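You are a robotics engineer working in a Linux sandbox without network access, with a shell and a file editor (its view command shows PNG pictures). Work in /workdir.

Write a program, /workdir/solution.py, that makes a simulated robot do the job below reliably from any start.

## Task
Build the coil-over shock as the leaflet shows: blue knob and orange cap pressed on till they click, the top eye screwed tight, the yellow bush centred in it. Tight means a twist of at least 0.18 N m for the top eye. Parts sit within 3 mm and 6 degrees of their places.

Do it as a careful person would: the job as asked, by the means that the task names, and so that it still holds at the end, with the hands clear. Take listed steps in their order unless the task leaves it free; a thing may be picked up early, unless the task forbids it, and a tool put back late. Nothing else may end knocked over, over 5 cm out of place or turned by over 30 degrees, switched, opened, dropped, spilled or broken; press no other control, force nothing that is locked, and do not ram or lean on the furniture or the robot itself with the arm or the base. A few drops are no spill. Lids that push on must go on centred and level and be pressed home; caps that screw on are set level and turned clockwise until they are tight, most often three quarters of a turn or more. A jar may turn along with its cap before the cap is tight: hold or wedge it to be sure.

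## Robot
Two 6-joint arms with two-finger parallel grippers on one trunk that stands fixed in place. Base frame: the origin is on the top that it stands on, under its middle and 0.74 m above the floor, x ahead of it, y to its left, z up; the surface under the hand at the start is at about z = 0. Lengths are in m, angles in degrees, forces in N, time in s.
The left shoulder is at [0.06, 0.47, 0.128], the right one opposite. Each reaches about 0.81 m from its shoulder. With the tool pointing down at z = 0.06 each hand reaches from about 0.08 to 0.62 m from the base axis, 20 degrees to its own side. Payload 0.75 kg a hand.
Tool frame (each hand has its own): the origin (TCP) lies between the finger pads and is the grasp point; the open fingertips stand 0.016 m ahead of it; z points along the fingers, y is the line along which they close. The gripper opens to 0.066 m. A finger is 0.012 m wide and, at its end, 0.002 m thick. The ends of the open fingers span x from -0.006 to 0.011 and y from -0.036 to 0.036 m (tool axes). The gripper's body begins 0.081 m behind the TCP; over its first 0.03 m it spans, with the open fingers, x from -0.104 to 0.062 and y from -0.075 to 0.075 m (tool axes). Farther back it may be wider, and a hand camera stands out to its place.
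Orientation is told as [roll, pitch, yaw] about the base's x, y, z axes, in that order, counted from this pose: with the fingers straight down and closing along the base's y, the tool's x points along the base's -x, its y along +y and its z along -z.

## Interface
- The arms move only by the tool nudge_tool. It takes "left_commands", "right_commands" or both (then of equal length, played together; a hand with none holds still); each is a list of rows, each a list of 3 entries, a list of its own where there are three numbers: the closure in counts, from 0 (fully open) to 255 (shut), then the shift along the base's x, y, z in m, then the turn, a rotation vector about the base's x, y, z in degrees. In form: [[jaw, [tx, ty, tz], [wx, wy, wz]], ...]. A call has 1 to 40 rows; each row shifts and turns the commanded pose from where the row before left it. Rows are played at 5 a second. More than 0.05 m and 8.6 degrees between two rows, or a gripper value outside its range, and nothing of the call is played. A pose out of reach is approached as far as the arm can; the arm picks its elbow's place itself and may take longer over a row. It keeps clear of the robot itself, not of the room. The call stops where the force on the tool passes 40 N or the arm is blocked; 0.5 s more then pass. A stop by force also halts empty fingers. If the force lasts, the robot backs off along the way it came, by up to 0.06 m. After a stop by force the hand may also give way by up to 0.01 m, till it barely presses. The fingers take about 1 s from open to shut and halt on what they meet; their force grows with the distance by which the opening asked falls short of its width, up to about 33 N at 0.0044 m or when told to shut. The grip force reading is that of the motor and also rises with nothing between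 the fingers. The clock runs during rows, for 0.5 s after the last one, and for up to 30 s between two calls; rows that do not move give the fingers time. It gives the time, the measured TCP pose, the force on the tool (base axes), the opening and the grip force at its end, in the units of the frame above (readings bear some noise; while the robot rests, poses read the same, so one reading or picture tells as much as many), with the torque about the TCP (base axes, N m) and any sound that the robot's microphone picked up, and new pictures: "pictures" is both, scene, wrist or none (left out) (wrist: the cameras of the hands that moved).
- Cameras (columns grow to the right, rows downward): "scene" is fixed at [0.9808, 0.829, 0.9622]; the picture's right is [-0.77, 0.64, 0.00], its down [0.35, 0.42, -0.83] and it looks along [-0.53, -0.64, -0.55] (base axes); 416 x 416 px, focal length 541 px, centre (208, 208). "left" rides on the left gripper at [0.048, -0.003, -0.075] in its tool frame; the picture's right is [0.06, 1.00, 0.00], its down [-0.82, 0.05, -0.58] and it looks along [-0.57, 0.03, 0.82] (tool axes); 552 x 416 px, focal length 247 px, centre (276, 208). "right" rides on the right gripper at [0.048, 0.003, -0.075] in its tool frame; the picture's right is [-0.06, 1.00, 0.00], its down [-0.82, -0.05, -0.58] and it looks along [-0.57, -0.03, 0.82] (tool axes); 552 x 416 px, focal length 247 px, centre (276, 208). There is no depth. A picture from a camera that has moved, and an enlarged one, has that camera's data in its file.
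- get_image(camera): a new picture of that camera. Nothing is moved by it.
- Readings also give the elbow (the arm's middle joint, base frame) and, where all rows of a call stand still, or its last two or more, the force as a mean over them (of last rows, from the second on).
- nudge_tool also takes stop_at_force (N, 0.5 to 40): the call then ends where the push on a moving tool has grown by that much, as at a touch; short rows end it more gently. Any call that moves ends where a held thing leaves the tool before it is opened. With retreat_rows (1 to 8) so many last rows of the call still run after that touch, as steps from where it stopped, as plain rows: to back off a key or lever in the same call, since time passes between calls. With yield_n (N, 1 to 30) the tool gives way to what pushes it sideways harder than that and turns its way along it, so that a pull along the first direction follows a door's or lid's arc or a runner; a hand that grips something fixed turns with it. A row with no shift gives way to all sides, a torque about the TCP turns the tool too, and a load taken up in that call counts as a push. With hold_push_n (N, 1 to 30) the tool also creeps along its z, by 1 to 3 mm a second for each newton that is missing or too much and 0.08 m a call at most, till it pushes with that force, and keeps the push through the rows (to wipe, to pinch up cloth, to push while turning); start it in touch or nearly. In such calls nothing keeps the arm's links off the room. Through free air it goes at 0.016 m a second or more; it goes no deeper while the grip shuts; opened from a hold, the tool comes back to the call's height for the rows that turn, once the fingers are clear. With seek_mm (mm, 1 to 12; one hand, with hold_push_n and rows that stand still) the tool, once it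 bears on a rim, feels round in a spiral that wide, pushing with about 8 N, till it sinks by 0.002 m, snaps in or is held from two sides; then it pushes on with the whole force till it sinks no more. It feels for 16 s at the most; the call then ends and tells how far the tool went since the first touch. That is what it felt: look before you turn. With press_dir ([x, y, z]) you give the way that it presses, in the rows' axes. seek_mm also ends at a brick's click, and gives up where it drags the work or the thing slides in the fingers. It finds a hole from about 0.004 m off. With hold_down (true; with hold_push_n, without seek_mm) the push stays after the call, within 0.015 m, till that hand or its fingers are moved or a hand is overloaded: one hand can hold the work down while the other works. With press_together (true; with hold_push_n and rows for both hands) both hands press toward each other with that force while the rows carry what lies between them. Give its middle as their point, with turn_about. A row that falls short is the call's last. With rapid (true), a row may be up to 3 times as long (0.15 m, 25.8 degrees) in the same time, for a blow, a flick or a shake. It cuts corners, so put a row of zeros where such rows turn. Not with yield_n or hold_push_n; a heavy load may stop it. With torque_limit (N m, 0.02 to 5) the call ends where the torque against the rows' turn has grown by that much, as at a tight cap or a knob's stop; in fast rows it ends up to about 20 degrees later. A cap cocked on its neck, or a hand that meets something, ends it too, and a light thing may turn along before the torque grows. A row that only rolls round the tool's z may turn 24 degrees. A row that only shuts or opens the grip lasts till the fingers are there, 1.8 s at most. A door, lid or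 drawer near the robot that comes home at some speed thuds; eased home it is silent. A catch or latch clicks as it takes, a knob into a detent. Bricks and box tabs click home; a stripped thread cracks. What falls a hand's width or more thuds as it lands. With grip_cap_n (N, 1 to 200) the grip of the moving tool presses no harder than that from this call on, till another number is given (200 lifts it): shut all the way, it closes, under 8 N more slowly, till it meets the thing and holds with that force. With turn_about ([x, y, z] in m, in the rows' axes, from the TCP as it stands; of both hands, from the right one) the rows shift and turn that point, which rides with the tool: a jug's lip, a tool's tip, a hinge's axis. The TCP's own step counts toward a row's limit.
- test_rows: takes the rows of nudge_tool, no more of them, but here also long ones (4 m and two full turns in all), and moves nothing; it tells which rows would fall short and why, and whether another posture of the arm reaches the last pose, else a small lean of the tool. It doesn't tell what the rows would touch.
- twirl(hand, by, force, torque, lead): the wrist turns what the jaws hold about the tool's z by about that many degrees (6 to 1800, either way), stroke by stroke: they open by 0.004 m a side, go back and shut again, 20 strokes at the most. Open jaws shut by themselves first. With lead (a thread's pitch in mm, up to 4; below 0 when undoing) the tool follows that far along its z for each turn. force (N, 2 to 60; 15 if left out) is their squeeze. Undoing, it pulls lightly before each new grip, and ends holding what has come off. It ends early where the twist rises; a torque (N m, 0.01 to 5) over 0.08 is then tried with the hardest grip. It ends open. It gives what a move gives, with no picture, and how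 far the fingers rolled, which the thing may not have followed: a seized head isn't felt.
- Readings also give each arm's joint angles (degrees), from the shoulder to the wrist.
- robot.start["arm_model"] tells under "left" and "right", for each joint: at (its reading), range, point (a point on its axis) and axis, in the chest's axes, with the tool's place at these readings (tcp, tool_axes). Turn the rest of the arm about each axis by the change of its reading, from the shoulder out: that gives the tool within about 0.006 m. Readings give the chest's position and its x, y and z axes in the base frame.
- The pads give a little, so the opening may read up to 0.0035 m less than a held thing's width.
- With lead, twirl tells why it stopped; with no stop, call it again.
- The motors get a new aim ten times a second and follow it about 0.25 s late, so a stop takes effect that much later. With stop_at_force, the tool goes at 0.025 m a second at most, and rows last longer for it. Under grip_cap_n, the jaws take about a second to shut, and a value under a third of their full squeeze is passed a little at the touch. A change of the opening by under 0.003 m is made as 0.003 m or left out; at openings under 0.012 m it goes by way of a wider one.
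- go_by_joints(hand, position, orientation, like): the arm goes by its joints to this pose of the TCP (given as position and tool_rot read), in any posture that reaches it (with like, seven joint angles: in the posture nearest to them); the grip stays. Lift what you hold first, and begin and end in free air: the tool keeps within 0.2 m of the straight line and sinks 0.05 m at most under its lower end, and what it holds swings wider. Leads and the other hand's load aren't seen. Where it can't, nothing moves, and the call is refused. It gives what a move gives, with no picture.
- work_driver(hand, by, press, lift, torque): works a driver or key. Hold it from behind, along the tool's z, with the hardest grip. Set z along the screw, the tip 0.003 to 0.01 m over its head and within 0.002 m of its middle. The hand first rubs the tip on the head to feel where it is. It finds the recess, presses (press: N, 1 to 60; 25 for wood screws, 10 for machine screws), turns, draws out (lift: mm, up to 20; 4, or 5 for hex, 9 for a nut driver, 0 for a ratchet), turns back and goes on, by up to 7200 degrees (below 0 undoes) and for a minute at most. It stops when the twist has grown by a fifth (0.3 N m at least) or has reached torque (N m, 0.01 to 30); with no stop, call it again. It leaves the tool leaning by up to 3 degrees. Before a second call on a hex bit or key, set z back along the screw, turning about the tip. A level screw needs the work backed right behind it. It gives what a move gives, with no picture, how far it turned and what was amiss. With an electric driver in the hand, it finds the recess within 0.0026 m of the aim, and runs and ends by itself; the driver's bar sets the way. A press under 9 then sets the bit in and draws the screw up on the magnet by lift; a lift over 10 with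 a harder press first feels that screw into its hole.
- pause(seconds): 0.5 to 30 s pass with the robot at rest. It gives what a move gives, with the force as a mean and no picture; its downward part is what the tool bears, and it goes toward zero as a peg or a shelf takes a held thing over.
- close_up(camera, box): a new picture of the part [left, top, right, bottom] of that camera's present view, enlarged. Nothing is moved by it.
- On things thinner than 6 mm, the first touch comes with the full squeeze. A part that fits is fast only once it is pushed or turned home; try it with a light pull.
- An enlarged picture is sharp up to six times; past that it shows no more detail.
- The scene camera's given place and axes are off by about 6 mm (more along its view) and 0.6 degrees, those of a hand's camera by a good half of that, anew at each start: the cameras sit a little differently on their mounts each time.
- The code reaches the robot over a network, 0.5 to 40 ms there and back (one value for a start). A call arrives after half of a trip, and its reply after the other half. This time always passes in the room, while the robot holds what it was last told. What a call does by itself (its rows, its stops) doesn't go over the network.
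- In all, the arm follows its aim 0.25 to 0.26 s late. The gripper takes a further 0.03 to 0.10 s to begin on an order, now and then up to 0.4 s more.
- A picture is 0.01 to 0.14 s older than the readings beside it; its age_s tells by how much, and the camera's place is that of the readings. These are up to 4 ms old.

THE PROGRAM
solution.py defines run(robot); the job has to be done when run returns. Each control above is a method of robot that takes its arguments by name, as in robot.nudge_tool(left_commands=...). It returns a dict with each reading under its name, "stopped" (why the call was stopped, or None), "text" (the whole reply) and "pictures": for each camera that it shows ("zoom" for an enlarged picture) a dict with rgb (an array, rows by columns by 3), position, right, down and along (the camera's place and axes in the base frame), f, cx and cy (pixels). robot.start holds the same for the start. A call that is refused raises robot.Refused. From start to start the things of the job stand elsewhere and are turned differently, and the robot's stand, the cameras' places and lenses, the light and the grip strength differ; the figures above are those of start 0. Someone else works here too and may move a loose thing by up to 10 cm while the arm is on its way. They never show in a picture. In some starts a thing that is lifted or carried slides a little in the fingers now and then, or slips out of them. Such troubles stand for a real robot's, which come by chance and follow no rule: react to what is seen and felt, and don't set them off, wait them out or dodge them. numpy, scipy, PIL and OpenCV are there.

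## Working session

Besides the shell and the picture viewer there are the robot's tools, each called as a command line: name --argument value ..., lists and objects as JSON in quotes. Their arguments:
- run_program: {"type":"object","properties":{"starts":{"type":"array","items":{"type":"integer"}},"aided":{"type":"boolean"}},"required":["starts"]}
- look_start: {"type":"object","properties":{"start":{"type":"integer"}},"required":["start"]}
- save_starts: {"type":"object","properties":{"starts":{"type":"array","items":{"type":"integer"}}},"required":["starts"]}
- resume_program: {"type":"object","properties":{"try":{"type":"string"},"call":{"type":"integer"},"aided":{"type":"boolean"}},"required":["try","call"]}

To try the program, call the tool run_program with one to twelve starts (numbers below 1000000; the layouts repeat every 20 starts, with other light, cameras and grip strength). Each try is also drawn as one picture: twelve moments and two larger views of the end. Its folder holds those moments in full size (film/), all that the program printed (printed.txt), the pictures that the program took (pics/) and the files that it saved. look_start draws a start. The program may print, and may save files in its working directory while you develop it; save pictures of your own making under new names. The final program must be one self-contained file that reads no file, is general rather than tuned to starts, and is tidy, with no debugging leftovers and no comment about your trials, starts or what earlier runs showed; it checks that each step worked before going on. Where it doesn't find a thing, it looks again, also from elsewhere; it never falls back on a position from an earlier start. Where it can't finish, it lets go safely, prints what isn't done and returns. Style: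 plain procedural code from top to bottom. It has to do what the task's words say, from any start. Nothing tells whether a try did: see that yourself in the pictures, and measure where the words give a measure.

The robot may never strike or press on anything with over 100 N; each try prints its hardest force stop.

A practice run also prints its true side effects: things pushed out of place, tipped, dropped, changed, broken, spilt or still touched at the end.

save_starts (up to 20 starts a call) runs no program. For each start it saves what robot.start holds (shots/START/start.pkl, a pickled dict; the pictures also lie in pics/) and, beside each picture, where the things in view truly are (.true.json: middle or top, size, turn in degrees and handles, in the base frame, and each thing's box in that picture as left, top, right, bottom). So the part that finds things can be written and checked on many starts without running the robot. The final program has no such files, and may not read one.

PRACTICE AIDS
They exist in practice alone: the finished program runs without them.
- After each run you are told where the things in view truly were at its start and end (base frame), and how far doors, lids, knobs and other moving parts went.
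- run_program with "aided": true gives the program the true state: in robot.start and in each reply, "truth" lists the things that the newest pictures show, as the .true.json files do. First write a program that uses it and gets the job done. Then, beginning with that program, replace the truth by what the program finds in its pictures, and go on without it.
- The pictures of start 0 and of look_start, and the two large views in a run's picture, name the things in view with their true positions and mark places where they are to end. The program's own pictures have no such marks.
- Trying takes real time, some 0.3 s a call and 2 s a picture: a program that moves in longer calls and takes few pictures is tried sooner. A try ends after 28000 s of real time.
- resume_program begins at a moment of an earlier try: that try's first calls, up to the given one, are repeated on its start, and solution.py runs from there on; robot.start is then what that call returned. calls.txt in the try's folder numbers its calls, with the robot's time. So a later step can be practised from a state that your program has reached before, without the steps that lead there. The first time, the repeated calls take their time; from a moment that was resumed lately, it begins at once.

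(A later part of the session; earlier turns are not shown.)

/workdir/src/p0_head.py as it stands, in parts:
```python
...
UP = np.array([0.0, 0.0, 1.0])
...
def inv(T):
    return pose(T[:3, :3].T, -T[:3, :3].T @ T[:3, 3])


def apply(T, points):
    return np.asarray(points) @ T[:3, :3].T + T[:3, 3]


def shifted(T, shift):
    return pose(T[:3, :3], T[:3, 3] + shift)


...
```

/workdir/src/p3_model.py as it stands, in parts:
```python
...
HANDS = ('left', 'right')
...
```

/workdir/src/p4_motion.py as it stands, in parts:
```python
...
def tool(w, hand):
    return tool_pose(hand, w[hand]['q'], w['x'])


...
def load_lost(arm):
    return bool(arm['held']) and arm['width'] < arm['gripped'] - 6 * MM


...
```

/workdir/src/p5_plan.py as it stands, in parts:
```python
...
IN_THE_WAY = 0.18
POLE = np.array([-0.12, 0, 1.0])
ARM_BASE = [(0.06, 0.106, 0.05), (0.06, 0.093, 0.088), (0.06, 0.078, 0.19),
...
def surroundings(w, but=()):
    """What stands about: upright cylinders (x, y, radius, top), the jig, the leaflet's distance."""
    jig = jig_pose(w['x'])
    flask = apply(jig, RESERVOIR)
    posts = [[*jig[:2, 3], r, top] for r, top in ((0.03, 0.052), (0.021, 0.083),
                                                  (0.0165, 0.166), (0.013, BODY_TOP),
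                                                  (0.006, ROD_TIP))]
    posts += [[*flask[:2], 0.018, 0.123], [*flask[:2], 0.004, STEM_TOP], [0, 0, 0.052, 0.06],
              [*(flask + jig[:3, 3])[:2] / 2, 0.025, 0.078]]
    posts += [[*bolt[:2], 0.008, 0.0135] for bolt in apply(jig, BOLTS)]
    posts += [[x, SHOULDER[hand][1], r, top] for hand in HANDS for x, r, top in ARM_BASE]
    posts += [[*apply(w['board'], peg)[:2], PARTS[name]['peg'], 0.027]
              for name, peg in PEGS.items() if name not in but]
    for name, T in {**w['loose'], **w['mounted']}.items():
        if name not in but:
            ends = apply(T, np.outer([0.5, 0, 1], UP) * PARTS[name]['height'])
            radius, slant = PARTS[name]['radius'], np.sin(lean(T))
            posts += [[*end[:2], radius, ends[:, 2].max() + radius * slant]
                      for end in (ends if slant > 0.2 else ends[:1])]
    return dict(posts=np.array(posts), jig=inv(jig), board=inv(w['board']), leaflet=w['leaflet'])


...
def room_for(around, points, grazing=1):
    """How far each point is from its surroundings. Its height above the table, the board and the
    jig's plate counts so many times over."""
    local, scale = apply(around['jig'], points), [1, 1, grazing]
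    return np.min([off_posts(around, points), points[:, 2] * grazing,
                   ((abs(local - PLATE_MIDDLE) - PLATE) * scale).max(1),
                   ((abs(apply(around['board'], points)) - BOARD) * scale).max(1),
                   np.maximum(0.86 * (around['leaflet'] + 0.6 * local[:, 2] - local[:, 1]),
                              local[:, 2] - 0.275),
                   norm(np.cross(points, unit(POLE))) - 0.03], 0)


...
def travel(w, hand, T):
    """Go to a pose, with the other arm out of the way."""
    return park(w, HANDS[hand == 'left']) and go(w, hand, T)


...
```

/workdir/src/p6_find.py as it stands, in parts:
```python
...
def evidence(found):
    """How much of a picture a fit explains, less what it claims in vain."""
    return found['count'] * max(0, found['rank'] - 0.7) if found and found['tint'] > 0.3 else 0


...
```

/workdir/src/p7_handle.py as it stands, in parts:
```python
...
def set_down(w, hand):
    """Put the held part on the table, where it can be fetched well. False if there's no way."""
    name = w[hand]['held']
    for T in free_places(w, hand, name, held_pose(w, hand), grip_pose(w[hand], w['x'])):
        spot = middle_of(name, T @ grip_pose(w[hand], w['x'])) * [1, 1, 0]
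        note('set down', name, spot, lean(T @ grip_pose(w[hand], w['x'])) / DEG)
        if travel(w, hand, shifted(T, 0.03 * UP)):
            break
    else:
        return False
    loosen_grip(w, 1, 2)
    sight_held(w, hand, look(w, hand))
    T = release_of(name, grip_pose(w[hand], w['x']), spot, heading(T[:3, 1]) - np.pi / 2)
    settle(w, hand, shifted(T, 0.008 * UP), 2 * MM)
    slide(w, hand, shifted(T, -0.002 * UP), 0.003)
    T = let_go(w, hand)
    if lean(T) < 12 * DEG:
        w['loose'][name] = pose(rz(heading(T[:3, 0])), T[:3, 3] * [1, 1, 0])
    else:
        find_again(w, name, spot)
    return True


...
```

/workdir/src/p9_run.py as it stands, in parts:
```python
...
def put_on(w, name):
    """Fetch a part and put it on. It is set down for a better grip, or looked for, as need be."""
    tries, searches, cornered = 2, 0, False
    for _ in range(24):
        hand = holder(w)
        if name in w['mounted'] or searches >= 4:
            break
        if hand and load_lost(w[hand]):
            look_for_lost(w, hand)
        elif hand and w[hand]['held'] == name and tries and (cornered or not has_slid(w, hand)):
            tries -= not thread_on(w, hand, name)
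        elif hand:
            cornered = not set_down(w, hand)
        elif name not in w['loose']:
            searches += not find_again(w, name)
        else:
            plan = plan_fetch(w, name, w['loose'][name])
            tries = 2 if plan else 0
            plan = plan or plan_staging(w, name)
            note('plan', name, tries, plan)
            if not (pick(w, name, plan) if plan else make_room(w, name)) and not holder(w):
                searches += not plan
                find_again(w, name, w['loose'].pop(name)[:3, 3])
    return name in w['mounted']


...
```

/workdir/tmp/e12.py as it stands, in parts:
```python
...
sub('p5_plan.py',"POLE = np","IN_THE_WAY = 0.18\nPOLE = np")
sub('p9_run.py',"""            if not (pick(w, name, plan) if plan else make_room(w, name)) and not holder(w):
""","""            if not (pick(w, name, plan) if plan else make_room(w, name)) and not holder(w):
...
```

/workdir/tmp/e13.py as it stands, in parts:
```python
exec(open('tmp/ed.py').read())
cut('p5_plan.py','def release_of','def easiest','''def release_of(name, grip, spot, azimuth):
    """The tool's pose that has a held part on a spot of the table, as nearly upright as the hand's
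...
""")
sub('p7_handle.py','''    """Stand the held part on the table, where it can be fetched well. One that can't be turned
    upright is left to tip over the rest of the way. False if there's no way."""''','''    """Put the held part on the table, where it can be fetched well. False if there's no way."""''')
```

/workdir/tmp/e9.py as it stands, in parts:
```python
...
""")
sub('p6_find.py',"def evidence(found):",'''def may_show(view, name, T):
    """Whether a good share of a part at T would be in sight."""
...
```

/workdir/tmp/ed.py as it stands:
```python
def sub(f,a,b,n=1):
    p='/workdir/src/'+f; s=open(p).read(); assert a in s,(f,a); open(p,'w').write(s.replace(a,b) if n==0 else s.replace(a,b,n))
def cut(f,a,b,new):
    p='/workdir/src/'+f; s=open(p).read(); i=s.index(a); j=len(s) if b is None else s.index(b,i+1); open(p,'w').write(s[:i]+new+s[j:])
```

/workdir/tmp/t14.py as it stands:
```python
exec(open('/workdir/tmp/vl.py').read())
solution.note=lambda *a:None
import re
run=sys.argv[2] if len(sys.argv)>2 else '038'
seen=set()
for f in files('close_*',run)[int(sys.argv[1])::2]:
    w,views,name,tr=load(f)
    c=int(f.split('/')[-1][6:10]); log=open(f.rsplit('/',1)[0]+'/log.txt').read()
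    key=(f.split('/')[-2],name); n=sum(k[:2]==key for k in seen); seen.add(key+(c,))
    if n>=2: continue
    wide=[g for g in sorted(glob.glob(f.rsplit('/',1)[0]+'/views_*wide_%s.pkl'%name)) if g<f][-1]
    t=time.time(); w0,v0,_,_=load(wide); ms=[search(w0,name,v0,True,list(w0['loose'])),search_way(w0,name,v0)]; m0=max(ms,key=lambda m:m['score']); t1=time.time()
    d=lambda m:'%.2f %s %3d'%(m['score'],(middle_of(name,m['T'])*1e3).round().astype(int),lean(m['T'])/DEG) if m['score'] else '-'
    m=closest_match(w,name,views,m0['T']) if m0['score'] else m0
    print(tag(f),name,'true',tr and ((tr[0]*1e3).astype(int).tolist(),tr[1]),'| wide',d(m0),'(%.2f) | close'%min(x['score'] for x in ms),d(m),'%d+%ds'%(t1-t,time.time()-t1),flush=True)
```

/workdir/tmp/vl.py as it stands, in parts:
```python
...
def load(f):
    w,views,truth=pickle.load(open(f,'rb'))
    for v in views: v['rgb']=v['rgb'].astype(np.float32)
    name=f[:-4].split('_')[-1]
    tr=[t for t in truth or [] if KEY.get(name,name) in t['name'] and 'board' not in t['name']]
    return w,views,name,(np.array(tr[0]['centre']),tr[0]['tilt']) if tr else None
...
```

```bash
cd /workdir; cat > tmp/e1.py <<'EOF'
exec(open('tmp/ed.py').read())
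sub('p6_find.py','''    """How much of a picture a fit explains, less what it claims in vain."""
    return found['count'] * max(0, found['rank'] - 0.7) if found and found['tint'] > 0.3 else 0''',
'''    """How much a fit tells: the more, the better it is and the more of the picture it explains."""
    if not found or found['tint'] < 0.3:
        return 0
    return max(0, found['rank'] - 0.7) * found['count'] ** 0.4''')
sub('p7_handle.py','''        if travel(w, hand, shifted(T, 0.03 * UP)):
            break
    else:
        return False
''','''        if travel(w, hand, shifted(T, 0.03 * UP)):
            break
        if load_lost(w[hand]):
            return False
    else:
        return False
''')
sub('p9_run.py','''            tries = 2 if plan else 0
''','''            tries, cornered = 2 if plan else 0, False
''')
EOF
python3 tmp/e1.py; rm -f mode.txt resume.txt; python3 build.py | tail -n 20; (python3 tmp/t14.py 0 042 > tmp/o0.txt 2>&1 & python3 tmp/t14.py 1 042 > tmp/o1.txt 2>&1; wait); cat tmp/o0.txt tmp/o1.txt | cut -c1-150
```

```text
2340 lines; long: 
s14:0093 knob true ([195, 152, 12], 90) | wide 1.58 [195 150  12]  89 (0.00) | close 1.29 [194 151  12]  88 1+1s
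s14:0260 seat true None | wide 1.36 [332 186   5] 180 (0.00) | close 1.23 [331 187   5] 180 1+4s
s14:0390 cap true ([166, 304, 17], 90) | wide 1.51 [166 301  17]  89 (0.00) | close 1.47 [165 302  17]  89 1+1s
s14:0606 cone true ([249, -182, 15], 90) | wide 1.36 [ 248 -181   16]  85 (0.00) | close 1.31 [ 248 -182   15]  89 3+1s
s14:0783 perch true ([250, -347, 7], 180) | wide 1.30 [ 250 -347    1]   3 (0.00) | close 1.09 [ 249 -348    7] 180 1+2s
s8:0112 knob true ([111, -185, 12], 90) | wide 1.50 [ 114 -183   12]  91 (0.00) | close 1.28 [ 114 -184   12]  89 1+1s
s8:0290 seat true ([61, -187, 5], 180) | wide 1.37 [  63 -185    5] 180 (0.00) | close 1.26 [  63 -185    5] 180 1+4s
s8:0359 seat true ([159, -345, 5], 180) | wide 1.37 [ 163 -343    5]   0 (0.00) | close 1.33 [ 162 -343    5] 180 1+4s
s14:0152 knob true ([198, 148, 12], 90) | wide 1.56 [198 146  12]  91 (0.00) | close 1.35 [198 146  12]  89 1+1s
s14:0304 seat true ([336, 187, 5], 0) | wide 1.26 [335 186   5]   0 (0.00) | close 1.15 [334 185   5]   0 1+4s
s14:0460 cap true ([166, 304, 17], 90) | wide 1.46 [166 301  17]  90 (0.00) | close 1.39 [165 301  17]  89 1+1s
s14:0671 cone true ([256, -181, 16], 90) | wide 1.47 [ 255 -180   15]  92 (0.00) | close 1.30 [ 255 -180   15]  90 3+1s
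s14:0823 perch true ([248, -341, 7], 0) | wide 1.32 [ 247 -340    7]   0 (0.00) | close 1.18 [ 246 -341    7]   0 1+3s
s8:0174 knob true ([111, -184, 12], 90) | wide 1.53 [ 116 -182   12]  90 (0.00) | close 1.32 [ 115 -182   12]  89 1+1s
s8:0331 seat true ([159, -345, 5], 180) | wide 1.39 [ 162 -344    5] 180 (0.00) | close 1.27 [ 162 -343    5] 180 1+4s
s8:0388 seat true ([159, -345, 5], 180) | wide 1.43 [ 161 -342    5] 180 (0.00) | close 1.29 [ 162 -344    5] 180 1+4s
```

run_program --starts '[80,81,82,83,84,85,86,87,88,89]'

```text
start 80: the program ran to its end; ended at 812 s after 627 calls; force stops 0; side effects: none; picture: runs/043_start80/film.png
truly, at the start (base frame, m): preload ring middle [0.315, -0.33, 0.006], turned 99.0 degrees; thrust seat middle [0.014, 0.165, 0.027], turned 87.0 degrees; helper spring middle [0.149, -0.219, 0.014], turned 95.0 degrees; spring coupler middle [0.198, 0.22, 0.009], turned 73.0 degrees; travel packer middle [0.09, 0.16, 0.025], turned 87.0 degrees; bump cone middle [0.222, -0.31, 0.015], turned 108.0 degrees; main spring middle [0.016, -0.194, 0.051], turned 52.0 degrees; top perch middle [0.148, -0.304, 0.007], turned 74.0 degrees; eye bush middle [0.084, 0.261, 0.032], turned 87.0 degrees; body cap middle [0.258, 0.045, 0.006], turned 125.0 degrees; top eye middle [0.004, 0.265, 0.046], turned 87.0 degrees; adjuster knob middle [0.317, -0.226, 0.008], turned 107.0 degrees
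truly, at the end (base frame, m): preload ring middle [0.13, -0.09, 0.088], turned -3.0 degrees; thrust seat middle [0.13, -0.09, 0.098], turned -136.0 degrees; helper spring middle [0.13, -0.089, 0.112], turned -15.0 degrees; spring coupler middle [0.13, -0.09, 0.13], turned 158.0 degrees; travel packer middle [0.13, -0.09, 0.18], turned 89.0 degrees; bump cone middle [0.13, -0.09, 0.197], turned -82.0 degrees; main spring middle [0.129, -0.091, 0.185], turned 33.0 degrees; top perch middle [0.13, -0.09, 0.237], turned -49.0 degrees; eye bush middle [0.13, -0.09, 0.274], turned 160.0 degrees; body cap middle [0.13, -0.09, 0.171], turned 110.0 degrees; top eye middle [0.13, -0.09, 0.267], turned 160.0 degrees; adjuster knob middle [0.13, -0.005, 0.13], turned 105.0 degrees
The shock is built.

start 81: the program ran to its end; ended at 238 s after 185 calls; force stops 0; side effects: none; picture: runs/043_start81/film.png
truly, at the start (base frame, m): preload ring middle [0.023, 0.236, 0.006], turned -74.0 degrees; thrust seat middle [0.288, -0.255, 0.027], turned -94.0 degrees; helper spring middle [0.103, 0.076, 0.014], turned -70.0 degrees; spring coupler middle [0.036, -0.335, 0.009], turned -103.0 degrees; travel packer middle [0.213, -0.249, 0.025], turned -94.0 degrees; bump cone middle [0.177, 0.298, 0.015], turned -101.0 degrees; main spring middle [0.278, 0.146, 0.051], turned -129.0 degrees; top perch middle [0.161, 0.201, 0.007], turned -119.0 degrees; eye bush middle [0.216, -0.349, 0.032], turned -94.0 degrees; body cap middle [0.131, -0.217, 0.006], turned -110.0 degrees; top eye middle [0.296, -0.356, 0.046], turned -94.0 degrees; adjuster knob middle [0.022, 0.154, 0.008], turned -61.0 degrees; spring board middle [0.255, -0.302, 0.014],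 turned -94.0 degrees; leaflet middle [0.484, -0.042, 0.133], turned -85.0 degrees
truly, at the end (base frame, m): preload ring middle [0.381, 0.325, 0.028], turned 87.0 degrees; thrust seat middle [0.288, -0.255, 0.027], turned -94.0 degrees; helper spring middle [0.103, 0.076, 0.014], turned -70.0 degrees; spring coupler middle [0.036, -0.335, 0.009], turned -103.0 degrees; travel packer middle [0.213, -0.249, 0.025], turned -94.0 degrees; bump cone middle [0.177, 0.298, 0.015], turned -101.0 degrees; main spring middle [0.278, 0.148, 0.051], turned -129.0 degrees; top perch middle [0.161, 0.201, 0.007], turned -119.0 degrees; eye bush middle [0.216, -0.349, 0.032], turned -94.0 degrees; body cap middle [0.131, -0.217, 0.006], turned -110.0 degrees; top eye middle [0.296, -0.356, 0.046], turned -94.0 degrees; adjuster knob middle [0.17, -0.095, 0.13], turned -114.0 degrees; spring board middle [0.255, -0.302, 0.014], turned -94.0 degrees
Not done: ring, seat, helper, coupler, cap, packer, cone, spring, perch, eye, bush

start 82: the program ran to its end; ended at 982 s after 748 calls; force stops 0; side effects: none; picture: runs/043_start82/film.png
truly, at the start (base frame, m): preload ring middle [-0.009, 0.332, 0.006], turned -72.0 degrees; thrust seat middle [0.198, -0.168, 0.027], turned -81.0 degrees; helper spring middle [0.126, 0.14, 0.014], turned -111.0 degrees; spring coupler middle [0.012, -0.301, 0.009], turned -82.0 degrees; travel packer middle [0.123, -0.18, 0.025], turned -81.0 degrees; bump cone middle [0.093, 0.33, 0.015], turned -99.0 degrees; main spring middle [0.189, 0.242, 0.051], turned -104.0 degrees; top perch middle [0.091, 0.251, 0.007], turned -77.0 degrees; eye bush middle [0.15, -0.277, 0.032], turned -81.0 degrees; body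 cap middle [0.024, -0.162, 0.006], turned -75.0 degrees; top eye middle [0.229, -0.264, 0.046], turned -81.0 degrees; adjuster knob middle [0.027, 0.104, 0.008], turned -110.0 degrees; leaflet middle [0.416, 0.033, 0.133], turned -97.0 degrees; spring board middle [0.176, -0.222, 0.014], turned -81.0 degrees
truly, at the end (base frame, m): preload ring middle [0.12, 0.04, 0.088], turned 2.0 degrees; thrust seat middle [0.12, 0.04, 0.098], turned 137.0 degrees; helper spring middle [0.121, 0.04, 0.112], turned 169.0 degrees; spring coupler middle [0.12, 0.04, 0.13], turned 125.0 degrees; travel packer middle [0.12, 0.04, 0.18], turned -75.0 degrees; bump cone middle [0.12, 0.04, 0.197], turned 135.0 degrees; main spring middle [0.12, 0.041, 0.185], turned -124.0 degrees; top perch middle [0.12, 0.04, 0.237], turned 148.0 degrees; eye bush middle [0.121, 0.041, 0.274], turned -51.0 degrees; body cap middle [0.12, 0.04, 0.171], turned 31.0 degrees; top eye middle [0.12, 0.04, 0.267], turned -51.0 degrees; adjuster knob middle [0.12, -0.045, 0.13], turned -134.0 degrees; spring board middle [0.176, -0.224, 0.014], turned -81.0 degrees
The shock is built.

start 83: the program ran to its end; ended at 925 s after 704 calls; force stops 0; side effects: none; picture: runs/043_start83/film.png
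truly, at the start (base frame, m): preload ring middle [0.166, 0.216, 0.006], turned -54.0 degrees; thrust seat middle [0.25, -0.12, 0.027], turned -81.0 degrees; helper spring middle [0.275, 0.116, 0.014], turned -81.0 degrees; spring coupler middle [0.003, -0.236, 0.009], turned -123.0 degrees; travel packer middle [0.175, -0.132, 0.025], turned -81.0 degrees; bump cone middle [0.19, 0.418, 0.015], turned -126.0 degrees; main spring middle [0.303, 0.266, 0.051], turned -96.0 degrees; top perch middle [0.164, 0.316, 0.007], turned -104.0 degrees; eye bush middle [0.202, -0.229, 0.032], turned -81.0 degrees; body cap middle [0.028, -0.133, 0.006], turned -94.0 degrees; top eye middle [0.281, -0.216, 0.046], turned -81.0 degrees; adjuster knob middle [0.071, 0.182, 0.008], turned -115.0 degrees; leaflet middle [0.48, 0.054, 0.133], turned -95.0 degrees; spring board middle [0.228, -0.174, 0.014], turned -81.0 degrees
truly, at the end (base frame, m): preload ring middle [0.17, 0.09, 0.088], turned -151.0 degrees; thrust seat middle [0.17, 0.09, 0.098], turned 147.0 degrees; helper spring middle [0.171, 0.089, 0.112], turned 6.0 degrees; spring coupler middle [0.17, 0.09, 0.13], turned 69.0 degrees; travel packer middle [0.17, 0.09, 0.18], turned -78.0 degrees; bump cone middle [0.17, 0.09, 0.197], turned -33.0 degrees; main spring middle [0.17, 0.091, 0.185], turned -134.0 degrees; top perch middle [0.17, 0.09, 0.237], turned 136.0 degrees; eye bush middle [0.17, 0.09, 0.274], turned 146.0 degrees; body cap middle [0.17, 0.09, 0.171], turned 164.0 degrees; top eye middle [0.17, 0.09, 0.267], turned 145.0 degrees; adjuster knob middle [0.17, 0.005, 0.13], turned -151.0 degrees; spring board middle [0.228, -0.173, 0.014], turned -81.0 degrees
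The shock is built.

start 84: the program ran to its end; ended at 874 s after 681 calls; force stops 0; side effects: none; picture: runs/043_start84/film.png
truly, at the start (base frame, m): preload ring middle [0.227, -0.385, 0.006], turned 98.0 degrees; thrust seat middle [0.009, 0.203, 0.027], turned 73.0 degrees; helper spring middle [0.173, -0.185, 0.014], turned 112.0 degrees; spring coupler middle [0.213, 0.246, 0.009], turned 111.0 degrees; travel packer middle [0.082, 0.181, 0.025], turned 73.0 degrees; bump cone middle [0.273, -0.315, 0.015], turned 122.0 degrees; main spring middle [-0.005, -0.226, 0.051], turned 78.0 degrees; top perch middle [0.114, -0.311, 0.007], turned 75.0 degrees; eye bush middle [0.101, 0.28, 0.032], turned 73.0 degrees; body cap middle [0.232, 0.145, 0.006], turned 76.0 degrees; top eye middle [0.024, 0.303, 0.046], turned 73.0 degrees; adjuster knob middle [0.327, -0.184, 0.008], turned 56.0 degrees
truly, at the end (base frame, m): preload ring middle [0.13, -0.09, 0.088], turned 30.0 degrees; thrust seat middle [0.13, -0.09, 0.098], turned -138.0 degrees; helper spring middle [0.129, -0.09, 0.112], turned 11.0 degrees; spring coupler middle [0.13, -0.09, 0.13], turned -137.0 degrees; travel packer middle [0.13, -0.09, 0.18], turned 75.0 degrees; bump cone middle [0.13, -0.09, 0.197], turned -67.0 degrees; main spring middle [0.131, -0.09, 0.185], turned 56.0 degrees; top perch middle [0.13, -0.09, 0.237], turned -152.0 degrees; eye bush middle [0.13, -0.091, 0.274], turned 176.0 degrees; body cap middle [0.13, -0.09, 0.171], turned 61.0 degrees; top eye middle [0.13, -0.09, 0.267], turned -4.0 degrees; adjuster knob middle [0.13, -0.005, 0.13], turned 53.0 degrees
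The shock is built.

start 85: the program ran to its end; ended at 925 s after 700 calls; force stops 0; side effects: none; picture: runs/043_start85/film.png
truly, at the start (base frame, m): preload ring middle [0.023, 0.229, 0.006], turned -64.0 degrees; thrust seat middle [0.274, -0.269, 0.027], turned -109.0 degrees; helper spring middle [0.194, 0.127, 0.014], turned -63.0 degrees; spring coupler middle [0.012, -0.337, 0.009], turned -103.0 degrees; travel packer middle [0.202, -0.243, 0.025], turned -109.0 degrees; bump cone middle [0.142, 0.311, 0.015], turned -64.0 degrees; main spring middle [0.231, 0.246, 0.051], turned -90.0 degrees; top perch middle [0.153, 0.234, 0.007], turned -77.0 degrees; eye bush middle [0.179, -0.341, 0.032], turned -109.0 degrees; body cap middle [-0.004, -0.209, 0.006], turned -111.0 degrees; top eye middle [0.255, -0.368, 0.046], turned -109.0 degrees; spring board middle [0.229, -0.306, 0.014], turned -109.0 degrees; leaflet middle [0.483, -0.031, 0.133], turned -97.0 degrees
truly, at the end (base frame, m): preload ring middle [0.17, -0.01, 0.088], turned 95.0 degrees; thrust seat middle [0.17, -0.01, 0.098], turned 24.0 degrees; helper spring middle [0.171, -0.01, 0.112], turned 53.0 degrees; spring coupler middle [0.17, -0.01, 0.13], turned -5.0 degrees; travel packer middle [0.17, -0.01, 0.18], turned 114.0 degrees; bump cone middle [0.17, -0.01, 0.197], turned 174.0 degrees; main spring middle [0.17, -0.011, 0.185], turned -117.0 degrees; top perch middle [0.17, -0.01, 0.237], turned -86.0 degrees; eye bush middle [0.17, -0.01, 0.274], turned 155.0 degrees; body cap middle [0.17, -0.01, 0.171], turned 78.0 degrees; top eye middle [0.17, -0.01, 0.267], turned 154.0 degrees; adjuster knob middle [0.17, -0.095, 0.13], turned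 -131.0 degrees; spring board middle [0.228, -0.307, 0.014], turned -109.0 degrees
The shock is built.

start 86: the program ran to its end; ended at 861 s after 619 calls; force stops 0; side effects: none; picture: runs/043_start86/film.png
truly, at the start (base frame, m): preload ring middle [0.288, -0.312, 0.006], turned 60.0 degrees; thrust seat middle [0.049, 0.158, 0.027], turned 114.0 degrees; helper spring middle [0.055, -0.193, 0.014], turned 50.0 degrees; spring coupler middle [0.276, 0.256, 0.009], turned 67.0 degrees; travel packer middle [0.119, 0.188, 0.025], turned 114.0 degrees; bump cone middle [0.22, -0.41, 0.015], turned 60.0 degrees; main spring middle [0.027, -0.287, 0.051], turned 79.0 degrees; top perch middle [0.142, -0.224, 0.007], turned 104.0 degrees; eye bush middle [0.068, 0.275, 0.032], turned 114.0 degrees; body cap middle [0.25, 0.173, 0.006], turned 96.0 degrees; top eye middle [-0.005, 0.243, 0.046], turned 114.0 degrees; adjuster knob middle [0.262, -0.186, 0.008], turned 123.0 degrees
truly, at the end (base frame, m): preload ring middle [0.13, -0.09, 0.088], turned -106.0 degrees; thrust seat middle [0.13, -0.09, 0.098], turned -125.0 degrees; helper spring middle [0.131, -0.09, 0.112], turned 177.0 degrees; spring coupler middle [0.13, -0.09, 0.13], turned -73.0 degrees; travel packer middle [0.13, -0.09, 0.18], turned 107.0 degrees; bump cone middle [0.13, -0.09, 0.197], turned -120.0 degrees; main spring middle [0.13, -0.091, 0.185], turned 139.0 degrees; top perch middle [0.13, -0.09, 0.237], turned 117.0 degrees; eye bush middle [0.128, -0.09, 0.274], turned 88.0 degrees; body cap middle [0.13, -0.09, 0.171], turned 68.0 degrees; top eye middle [0.13, -0.09, 0.267], turned 87.0 degrees; adjuster knob middle [0.13, -0.005,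 0.13], turned 108.0 degrees
The shock is built.

start 87: the program ran to its end; ended at 923 s after 693 calls; force stops 0; side effects: none; picture: runs/043_start87/film.png
truly, at the start (base frame, m): preload ring middle [0.024, 0.302, 0.006], turned -63.0 degrees; thrust seat middle [0.227, -0.191, 0.027], turned -91.0 degrees; helper spring middle [0.147, 0.172, 0.014], turned -70.0 degrees; spring coupler middle [0.054, -0.278, 0.009], turned -78.0 degrees; travel packer middle [0.151, -0.189, 0.025], turned -91.0 degrees; bump cone middle [0.265, 0.311, 0.015], turned -122.0 degrees; main spring middle [0.265, 0.203, 0.051], turned -109.0 degrees; top perch middle [0.178, 0.265, 0.007], turned -88.0 degrees; eye bush middle [0.16, -0.29, 0.032], turned -91.0 degrees; body cap middle [0.003, -0.156, 0.006], turned -97.0 degrees; top eye middle [0.24, -0.291, 0.046], turned -91.0 degrees; leaflet middle [0.465, 0.121, 0.133], turned -84.0 degrees; spring board middle [0.196, -0.24, 0.014], turned -91.0 degrees
truly, at the end (base frame, m): preload ring middle [0.17, 0.04, 0.088], turned -164.0 degrees; thrust seat middle [0.17, 0.04, 0.098], turned 10.0 degrees; helper spring middle [0.17, 0.039, 0.112], turned -170.0 degrees; spring coupler middle [0.17, 0.04, 0.13], turned 21.0 degrees; bump cone middle [0.17, 0.04, 0.197], turned -96.0 degrees; main spring middle [0.17, 0.041, 0.185], turned -139.0 degrees; top perch middle [0.17, 0.04, 0.237], turned -95.0 degrees; eye bush middle [0.17, 0.041, 0.274], turned -22.0 degrees; top eye middle [0.17, 0.04, 0.267], turned -21.0 degrees; adjuster knob middle [0.17, -0.045, 0.13], turned -177.0 degrees; spring board middle [0.196, -0.242, 0.014], turned -91.0 degrees
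The shock is built.

start 88: the program ran to its end; ended at 858 s after 641 calls; force stops 0; side effects: none; picture: runs/043_start88/film.png
truly, at the start (base frame, m): preload ring middle [0.031, 0.326, 0.006], turned -87.0 degrees; thrust seat middle [0.281, -0.161, 0.027], turned -81.0 degrees; helper spring middle [0.041, 0.11, 0.014], turned -114.0 degrees; spring coupler middle [-0.002, -0.273, 0.009], turned -101.0 degrees; travel packer middle [0.206, -0.173, 0.025], turned -81.0 degrees; bump cone middle [0.034, 0.246, 0.015], turned -88.0 degrees; main spring middle [0.361, 0.277, 0.051], turned -68.0 degrees; top perch middle [0.187, 0.21, 0.007], turned -77.0 degrees; eye bush middle [0.233, -0.27, 0.032], turned -81.0 degrees; body cap middle [-0.002, -0.179, 0.006], turned -115.0 degrees; top eye middle [0.312, -0.257, 0.046], turned -81.0 degrees; adjuster knob middle [0.128, 0.137, 0.008], turned -123.0 degrees; leaflet middle [0.481, -0.004, 0.133], turned -86.0 degrees; spring board middle [0.259, -0.215, 0.014], turned -81.0 degrees
truly, at the end (base frame, m): preload ring middle [0.17, 0.04, 0.088], turned 83.0 degrees; thrust seat middle [0.17, 0.04, 0.098], turned 167.0 degrees; helper spring middle [0.17, 0.039, 0.112], turned -101.0 degrees; spring coupler middle [0.17, 0.04, 0.13], turned -2.0 degrees; travel packer middle [0.17, 0.04, 0.18], turned -69.0 degrees; bump cone middle [0.17, 0.04, 0.197], turned 72.0 degrees; main spring middle [0.17, 0.039, 0.185], turned -114.0 degrees; top perch middle [0.17, 0.04, 0.237], turned -85.0 degrees; eye bush middle [0.17, 0.04, 0.274], turned -23.0 degrees; body cap middle [0.17, 0.04, 0.171], turned -140.0 degrees; top eye middle [0.17, 0.04, 0.267], turned 157.0 degrees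; adjuster knob middle [0.17, -0.045, 0.13], turned 165.0 degrees; spring board middle [0.259, -0.215, 0.014], turned -81.0 degrees
The shock is built.

start 89: the program ran to its end; ended at 825 s after 605 calls; force stops 0; side effects: none; picture: runs/043_start89/film.png
truly, at the start (base frame, m): preload ring middle [0.263, -0.304, 0.006], turned 95.0 degrees; thrust seat middle [0.099, 0.181, 0.027], turned 110.0 degrees; helper spring middle [0.289, -0.116, 0.014], turned 61.0 degrees; spring coupler middle [0.366, 0.237, 0.009], turned 99.0 degrees; travel packer middle [0.171, 0.207, 0.025], turned 110.0 degrees; bump cone middle [0.204, -0.394, 0.015], turned 85.0 degrees; main spring middle [0.079, -0.195, 0.051], turned 80.0 degrees; top perch middle [0.178, -0.29, 0.007], turned 116.0 degrees; body cap middle [0.256, 0.151, 0.006], turned 122.0 degrees; top eye middle [0.05, 0.269, 0.046], turned 110.0 degrees; adjuster knob middle [0.171, -0.121, 0.008], turned 77.0 degrees; spring board middle [0.11, 0.238, 0.014], turned 110.0 degrees
truly, at the end (base frame, m): preload ring middle [0.18, -0.04, 0.088], turned 4.0 degrees; thrust seat middle [0.18, -0.04, 0.098], turned 4.0 degrees; helper spring middle [0.179, -0.04, 0.112], turned 80.0 degrees; spring coupler middle [0.18, -0.04, 0.13], turned 55.0 degrees; bump cone middle [0.18, -0.04, 0.197], turned -85.0 degrees; main spring middle [0.181, -0.04, 0.185], turned 76.0 degrees; top perch middle [0.18, -0.04, 0.237], turned -101.0 degrees; eye bush middle [0.18, -0.041, 0.274], turned 167.0 degrees; body cap middle [0.18, -0.04, 0.171], turned 98.0 degrees; top eye middle [0.18, -0.04, 0.267], turned -13.0 degrees; adjuster knob middle [0.18, 0.045, 0.13], turned 171.0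 degrees; spring board middle [0.11, 0.238, 0.014], turned 110.0 degrees
The shock is built.
```

```bash
cd /workdir; cat tmp/lg.sh; grep -n "STEP ring" runs/043_start81/log.txt; awk '/STEP ring/{f=1} f' runs/043_start81/log.txt | grep -v "agree\|candidate\|settle" | cut -c1-200 | head -120
```

```text
#!/bin/bash
# usage: lg.sh run [regex] [width] [from-regex]
sed -n "/${4:-.}/,\$p" runs/$1*/log.txt | grep -E "${2:-REPLY|REFUSED|found again|set down|WIGGLE|FAILED|NO WAY}" | sed 's/np.float64//g; s/array//g; s/  */ /g; s/\[ /[/g; s/\([0-9]\.[0-9][0-9][0-9]\)[0-9]*/\1/g' | cut -c1-${3:-170}
161: 108.2 c82 ======== STEP ring
 108.2 c82 ======== STEP ring
 108.2 c82 plan ring 2 {'hand': 'left', 'across': array([-0.38, -0.92,  0.  ]), 'tilt': 0.8726646259971648, 'low': np.float64(0.003), 'opening': 0.066, 'ease': np.float64(0.751981843602857), 'grip': a
       [-0.38, -0.92,  0.  ,  0.  ],
       [-0.71,  0.29, -0.64,  0.02],
       [ 0.  ,  0.  ,  0.  ,  1.  ]])}
 110.1 c83 route 0 [12, 20, 30] 2
 110.1 c83 travel right [ 0.3  -0.47  0.32] (2, array([ -0.47, -20.07,  92.74,   1.12, 108.14,   0.44]))
 113.0 c85 route 0 [12, 20, 30] 3
 113.0 c85 travel left [0.06 0.22 0.05] (4, array([-65.66,  14.61, 122.43, -29.91,  86.58, 151.55]))
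 118.0 c90   see#66 left ring OK sc0.65 rk1.30 su1.7 n300 [ 2.23 -1.88 -1.11  0.07 -0.33 -0.07]
 119.5 c92   see#67 left ring OK sc0.66 rk1.22 su0.6 n332 [-0.56 -0.08 -0.36  0.22 -0.12 -0.02]
 123.5 c95 gripped ring 0.0545 [ 0.24 -0.3   0.33  0.05 -0.01 -0.22]
 125.5 c97   see#68 left held ring OK sc0.83 rk1.40 su1.6 n352 [-1.85 -0.39 -0.2   0.52  0.15 -0.  ]
 125.5 c97 ======== STEP heldring
 125.5 c97 descent ring 0.0826 [(np.float64(0.05860734127928255), np.float64(4.9432633344982335), np.float64(0.08259999999999999), 0)]
 125.5 c97 route 150 [12, 20, 30] 4
 125.5 c97 travel left [ 0.17 -0.    0.3 ] (5, array([-76.83,  -5.33,  95.18,   0.59,  41.22,  -0.62]))
 131.6 c101 REPLY go_by_joints heard: thud | stopped (left hand): the held thing left the tool; the commanded pose is now the measured one
 131.6 c101 travel left [ 0.17 -0.    0.3 ] NO WAY
 139.7 c105 route 0 [12, 20, 30] 2
 139.7 c105 travel left [0.3  0.15 0.19] (1, array([-55.84,  12.92,  80.89,   7.36,  95.09,  36.48]))
 141.1 c107 route 0 [12, 20, 30] 2
 141.1 c107 travel left [0.23 0.11 0.19] (2, array([-61.04,  12.8 ,  80.94,  -4.82,  95.25, -38.65]))
 143.6 c110 route 0 [12, 20, 30] 2
 143.6 c110 travel left [0.3  0.47 0.32] (2, array([ -0.38, -19.27,  92.49,   1.52, 108.57,  -1.56]))
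 152.0 c114 route 0 [12, 20, 30] 2
 152.0 c114 travel left [0.35 0.39 0.22] (1, array([-20.45,  -5.14,  99.14,   7.61,  95.35,  37.09]))
 153.2 c116 route 0 [12, 20, 30] 2
 153.2 c116 travel left [0.32 0.31 0.22] (2, array([-27.09,  -5.23,  99.14,  -4.84,  95.5 , -39.55]))
 155.8 c119 route 0 [12, 20, 30] 2
 155.8 c119 travel left [0.3  0.47 0.32] (1, array([ -0.38, -19.27,  92.49,   1.52, 108.57,  -1.56]))
 157.1 c121 found again ring 1.2808 (array([383.4 , 326.64,  27.95]), np.float64(90.512596853966))
 157.1 c121 plan ring 0 None
 163.6 c122 route 0 [12, 20, 30] 2
 163.6 c122 travel left [0.35 0.38 0.22] (1, array([-20.54,  -4.47,  98.37,   7.6 ,  95.45,  37.06]))
 164.8 c124 route 0 [12, 20, 30] 2
 164.8 c124 travel left [0.32 0.31 0.22] (2, array([-27.11,  -4.56,  98.37,  -4.83,  95.6 , -39.53]))
 167.3 c127 route 0 [12, 20, 30] 2
 167.3 c127 travel left [0.3  0.47 0.32] (1, array([ -0.38, -19.27,  92.49,   1.52, 108.57,  -1.56]))
 172.0 c130 route 0 [12, 20, 30] 2
 172.0 c130 travel left [0.35 0.39 0.22] (1, array([-20.78,  -5.4 ,  99.41,   7.61,  95.32,  37.11]))
 173.3 c132 route 0 [12, 20, 30] 2
 173.3 c132 travel left [0.32 0.31 0.22] (2, array([-27.44,  -5.48,  99.41,  -4.84,  95.48, -39.55]))
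 175.8 c135 route 0 [12, 20, 30] 2
 175.8 c135 travel left [0.3  0.47 0.32] (1, array([ -0.38, -19.27,  92.49,   1.52, 108.57,  -1.56]))
 177.1 c137 found again ring 1.2954 (array([382.93, 326.24,  27.91]), np.float64(90.11985596956065))
 177.1 c137 plan ring 0 None
 184.1 c138 route 0 [12, 20, 30] 2
 184.1 c138 travel left [0.35 0.38 0.22] (1, array([-20.63,  -4.52,  98.44,   7.6 ,  95.43,  37.06]))
 185.3 c140 route 0 [12, 20, 30] 2
 185.3 c140 travel left [0.32 0.31 0.22] (2, array([-27.2 ,  -4.61,  98.44,  -4.83,  95.58, -39.53]))
 187.9 c143 route 0 [12, 20, 30] 2
 187.9 c143 travel left [0.3  0.47 0.32] (1, array([ -0.38, -19.27,  92.49,   1.52, 108.57,  -1.56]))
 192.6 c146 route 0 [12, 20, 30] 2
 192.6 c146 travel left [0.35 0.38 0.22] (1, array([-20.95,  -5.47,  99.49,   7.61,  95.31,  37.12]))
 193.8 c148 route 0 [12, 20, 30] 2
 193.8 c148 travel left [0.32 0.31 0.22] (2, array([-27.62,  -5.56,  99.49,  -4.84,  95.47, -39.55]))
 196.4 c151 route 0 [12, 20, 30] 2
 196.4 c151 travel left [0.3  0.47 0.32] (1, array([ -0.38, -19.27,  92.49,   1.52, 108.57,  -1.56]))
 197.7 c153 found again ring 1.2851 (array([383.9 , 326.58,  27.94]), np.float64(90.49402153656871))
 197.7 c153 plan ring 0 None
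 204.4 c154 route 0 [12, 20, 30] 2
 204.4 c154 travel left [0.35 0.38 0.22] (1, array([-20.53,  -4.38,  98.27,   7.6 ,  95.46,  37.05]))
 205.7 c156 route 0 [12, 20, 30] 2
 205.7 c156 travel left [0.32 0.31 0.22] (2, array([-27.08,  -4.46,  98.27,  -4.83,  95.61, -39.53]))
 208.2 c159 route 0 [12, 20, 30] 2
 208.2 c159 travel left [0.3  0.47 0.32] (1, array([ -0.38, -19.27,  92.49,   1.52, 108.57,  -1.56]))
 212.8 c162 route 0 [12, 20, 30] 2
 212.8 c162 travel left [0.35 0.39 0.22] (1, array([-20.76,  -5.44,  99.46,   7.61,  95.32,  37.11]))
 214.0 c164 route 0 [12, 20, 30] 2
 214.0 c164 travel left [0.32 0.31 0.22] (2, array([-27.43,  -5.53,  99.46,  -4.84,  95.47, -39.55]))
 216.6 c167 route 0 [12, 20, 30] 2
 216.6 c167 travel left [0.3  0.47 0.32] (1, array([ -0.38, -19.27,  92.49,   1.52, 108.57,  -1.56]))
 217.9 c169 found again ring 1.2921 (array([383.51, 326.59,  27.95]), np.float64(90.50532079311692))
 217.9 c169 plan ring 0 None
 224.5 c170 route 0 [12, 20, 30] 2
 224.5 c170 travel left [0.35 0.38 0.22] (1, array([-20.55,  -4.45,  98.34,   7.6 ,  95.45,  37.06]))
 225.8 c172 route 0 [12, 20, 30] 2
 225.8 c172 travel left [0.32 0.31 0.22] (2, array([-27.11,  -4.53,  98.34,  -4.83,  95.6 , -39.53]))
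 228.3 c175 route 0 [12, 20, 30] 2
 228.3 c175 travel left [0.3  0.47 0.32] (1, array([ -0.38, -19.27,  92.49,   1.52, 108.57,  -1.56]))
 233.2 c178 route 0 [12, 20, 30] 2
 233.2 c178 travel left [0.35 0.39 0.22] (1, array([-20.77,  -5.42,  99.44,   7.61,  95.32,  37.11]))
 234.4 c180 route 0 [12, 20, 30] 2
 234.4 c180 travel left [0.32 0.31 0.22] (2, array([-27.44,  -5.51,  99.44,  -4.84,  95.47, -39.55]))
 237.0 c183 route 0 [12, 20, 30] 2
 237.0 c183 travel left [0.3  0.47 0.32] (1, array([ -0.38, -19.27,  92.49,   1.52, 108.57,  -1.56]))
 238.3 c185 found again ring 1.2844 (array([383.67, 326.51,  27.95]), np.float64(90.52086203862955))
 238.3 c185 FAILED ring
```

View /workdir/runs/043_start81/film.png

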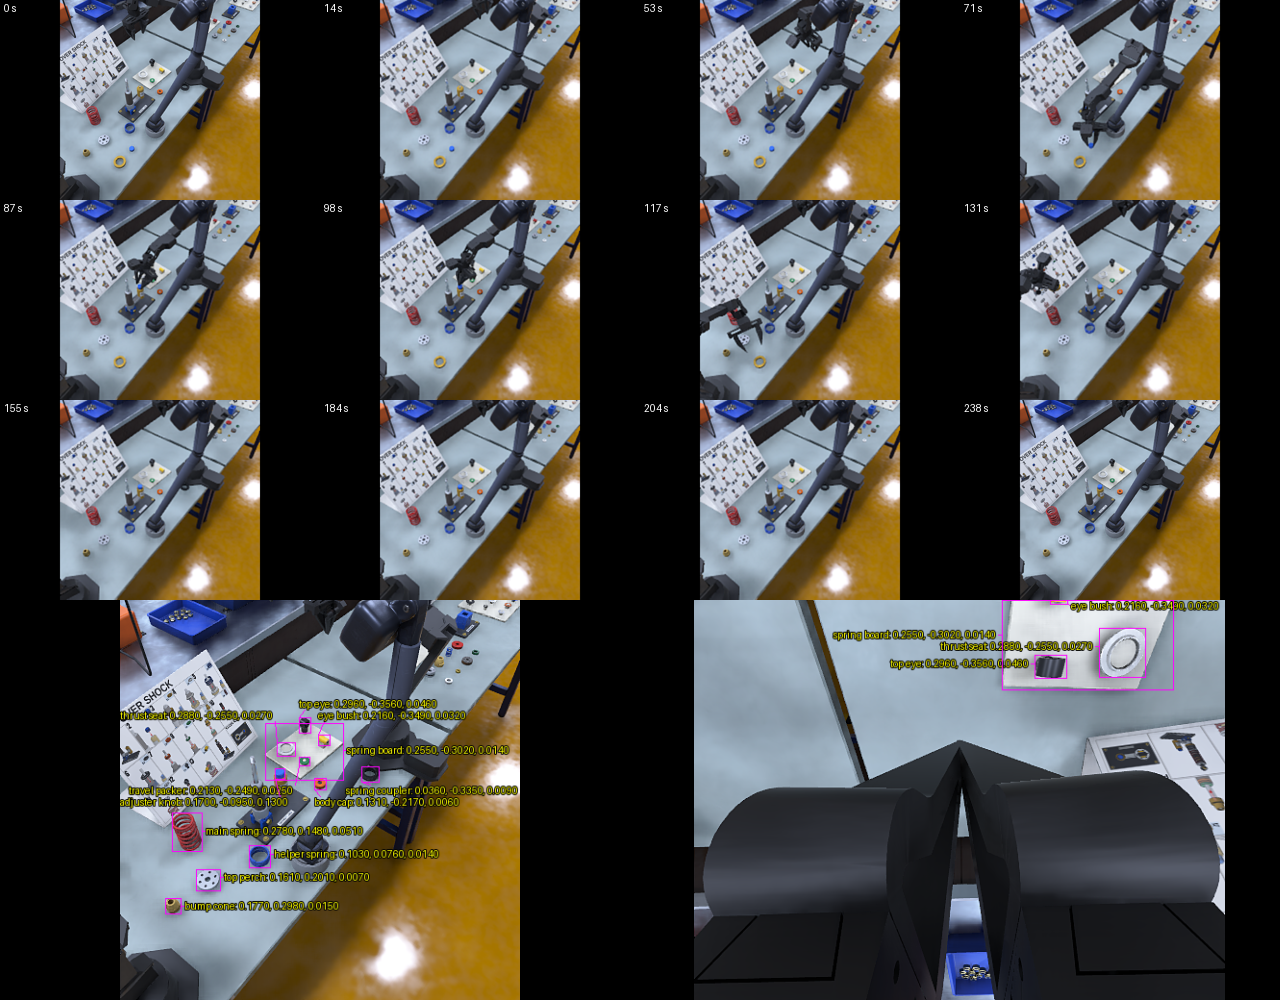

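```bash
cd /workdir; cat > tmp/t24.py <<'EOF'
import glob,json,numpy as np
for s in range(20):
    out=None
    for f in sorted(glob.glob('/workdir/shots/%d/pics/*.true.json'%s)):
        d=json.load(open(f)); things=d if isinstance(d,list) else d.get('things',d)
        for t in things:
            if 'leaflet' in t['name']: out=t
    print(s,out and {k:v for k,v in out.items() if k not in('name','box')})
EOF
python3 tmp/t24.py | cut -c1-220; ls runs/043_start81/*.pkl | tail -n 30 | xargs -n1 basename | tr '\n' ' '
```

```text
0 None
1 {'centre': [0.484, -0.042, 0.133], 'size': [0.42, 0.193, 0.265], 'yaw': -85.0, 'tilt': 0, 'foot_top_z': [0.0, 0.265]}
2 {'centre': [0.416, 0.033, 0.133], 'size': [0.42, 0.193, 0.265], 'yaw': -97.0, 'tilt': 0, 'foot_top_z': [0.0, 0.265]}
3 {'centre': [0.48, 0.054, 0.133], 'size': [0.42, 0.193, 0.265], 'yaw': -95.0, 'tilt': 0, 'foot_top_z': [0.0, 0.265]}
4 None
5 {'centre': [0.483, -0.031, 0.133], 'size': [0.42, 0.193, 0.265], 'yaw': -97.0, 'tilt': 0, 'foot_top_z': [0.0, 0.265]}
6 None
7 {'centre': [0.465, 0.121, 0.133], 'size': [0.42, 0.193, 0.265], 'yaw': -84.0, 'tilt': 0, 'foot_top_z': [0.0, 0.265]}
8 {'centre': [0.481, -0.004, 0.133], 'size': [0.42, 0.193, 0.265], 'yaw': -86.0, 'tilt': 0, 'foot_top_z': [0.0, 0.265]}
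9 None
10 None
11 {'centre': [0.485, -0.046, 0.133], 'size': [0.42, 0.193, 0.265], 'yaw': -90.0, 'tilt': 0, 'foot_top_z': [0.0, 0.265]}
12 {'centre': [0.503, -0.007, 0.133], 'size': [0.42, 0.193, 0.265], 'yaw': -94.0, 'tilt': 0, 'foot_top_z': [0.0, 0.265]}
13 {'centre': [0.442, -0.043, 0.133], 'size': [0.42, 0.193, 0.265], 'yaw': -85.0, 'tilt': 0, 'foot_top_z': [0.0, 0.265]}
14 None
15 {'centre': [0.411, 0.064, 0.133], 'size': [0.42, 0.193, 0.265], 'yaw': -85.0, 'tilt': 0, 'foot_top_z': [0.0, 0.265]}
16 None
17 None
18 {'centre': [0.491, -0.051, 0.133], 'size': [0.42, 0.193, 0.265], 'yaw': -91.0, 'tilt': 0, 'foot_top_z': [0.0, 0.265]}
19 {'centre': [0.489, -0.021, 0.133], 'size': [0.42, 0.193, 0.265], 'yaw': -98.0, 'tilt': 0, 'foot_top_z': [0.0, 0.265]}
state_heldknob_45.pkl state_heldring_97.pkl state_knob_27.pkl state_onknob_62.pkl state_ring_82.pkl views_0027_survey.pkl views_0113_wide_ring.pkl views_0121_close_ring.pkl views_0129_wide_ring.pkl views_0137_close_ring.pkl views_0145_wide_ring.pkl views_0153_close_ring.pkl views_0161_wide_ring.pkl views_0169_close_ring.pkl views_0177_wide_ring.pkl views_0185_close_ring.pkl 
```

```bash
cd /workdir; cat > tmp/e1.py <<'EOF'
exec(open('tmp/ed.py').read())
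sub('p5_plan.py','''    return dict(posts=np.array(posts), jig=inv(jig), board=inv(w['board']), leaflet=w['leaflet'])
''','''    taken = [*w['loose'].values(), *(tool(w, hand) for hand in HANDS)]
    leaflet = max(w['leaflet'], *(apply(inv(jig), T[:3, 3]) @ LEAFLET_FACE + 0.05 for T in taken))
    return dict(posts=np.array(posts), jig=inv(jig), board=inv(w['board']), leaflet=leaflet)
''')
sub('p5_plan.py','''    """What stands about: upright cylinders (x, y, radius, top), the jig, the leaflet's distance."""''',
'''    """What stands about: upright cylinders (x, y, radius, top), the jig, the board, and the
    leaflet, which leans back somewhere beyond all the parts and hands."""''')
sub('p5_plan.py','''                   np.maximum(0.86 * (around['leaflet'] + 0.6 * local[:, 2] - local[:, 1]),
                              local[:, 2] - 0.275),
''','''                   np.maximum(0.86 * (around['leaflet'] - local @ LEAFLET_FACE), local[:, 2] - 0.275),
''')
sub('p5_plan.py','''POLE = np''','''LEAFLET_FACE = np.array([0, 1, -0.6])
POLE = np''')
EOF
python3 tmp/e1.py; python3 build.py; cat tmp/t21.py
```

```text
2343 lines; long: 
# a part is moved by up to 10 cm (or lies): can it be planned, with make_room?
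src=open('/workdir/tmp/t11.py').read(); exec(src[:src.rindex("if __name__")])
import collections
R=np.random.default_rng(int(sys.argv[1])); lying=len(sys.argv)>3; C=collections.Counter()
def stage(w,name,st):
    T=w['loose'][name]; h=st['hand']; Rl=next((x for _ in range(5) for x in free_places(w,h,name,T,st['grip'])),None); G=T@inv(st['grip'])
    if Rl is None: return 'NOPLACE NOROUTE'
    w[h].update(q=np.array([0,-20,92,0,108,0])*DEG,width=st['opening']); o=rt(w,h,backed(G,0.04,0.005))
    w[h].update(held=name,grip=st['grip'],width=PARTS[name]['width'],q=posture(h,backed(G,0,0.032),w['x'])); del w['loose'][name]
    o+='/'+(rt(w,h,shifted(Rl,0.03*UP)) if w[h]['q'] is not None else 'q?'); w[h].update(held=None,q=np.array([0,-20,92,0,108,0])*DEG)
    E_=Rl@st['grip']; w['loose'][name]=pose(rz(heading(E_[:3,0])),E_[:3,3]*[1,1,0]) if lean(E_)<(80 if name in DISCS else 85)*DEG else E_ if lean(E_)<100*DEG and name not in DISCS else turned_over(name,pose(place=E_[:3,3]*[1,1,0]))
    return '%s%s%d>%d%s%s'%(name[:3],h[0],st['tilt']/DEG,lean(Rl@st['grip'])/DEG,'T'*bool(st['opening']<opening_for(name)),o)
t0=time.time()
while time.time()-t0<float(sys.argv[2]):
    s=R.integers(20); w=world(s); name=R.choice([n for n in PARTS if (n!='bush' if lying else n not in PEGS)])
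    while w['to do'][0]!=name: n=w['to do'].pop(0); del w['loose'][n]; w['mounted'][n]=seat_of(w,n)
    home=w['loose'][name][:3,3]*[1,1,0]
    while True:
        p=home+rz(R.random()*6.3)[:,0]*(0.04+0.06*R.random())
        if lying: u=R.random(); p=u*home+(1-u)*np.r_[w['x'][44:46],0]+np.r_[R.normal(size=2)*0.07,0]
        if room_for(surroundings(w,[name]),p[None]+MM*UP,100)[0]>max(PARTS[name]['radius'],lying*PARTS[name]['height']/2)+(0.002 if lying else 0.005) and p[0]>-0.06: break
    L=lies(name) if lying else [pose()]
    L=[T for T in L if not lying or abs(T[2,2])<0.1 or name not in('eye','cone')]
    w['loose'][name]=pose(rz(R.random()*6.3),p)@L[R.integers(len(L))]; out=[]; kind='dead'; l0=lean(w['loose'][name])/DEG
    for k in range(5):
        g=plan_fetch(w,name,w['loose'][name])
        if g:
            h=g['hand']; w[h].update(q=np.array([0,-20,92,0,108,0])*DEG,width=g['opening']); out.append(rt(w,h,backed(w['loose'][name]@inv(g['grip']),0.04,0.005)))
            kind='ok%d'%k; break
        st=plan_staging(w,name)
        if st: out.append(stage(w,name,st)); continue
        other=max([o for o in w['loose'] if o!=name and norm(w['loose'][o][:3,3]-w['loose'][name][:3,3])<IN_THE_WAY],key=lambda o:PARTS[o]['height']-norm(w['loose'][o][:3,3]-w['loose'][name][:3,3]),default=None)
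        st=other and plan_staging(w,other)
        if not st: out.append('stuck on %s'%other); break
        out.append(stage(w,other,st))
    C[kind]+=1
    if l0>170 or kind not in('ok0','ok1','ok2') or 'NOROUTE' in ''.join(out) or 'q?' in ''.join(out): print(s,name,(p*1e3).round()[:2],round(l0),kind,' '.join(out),flush=True)
print(dict(C))
```

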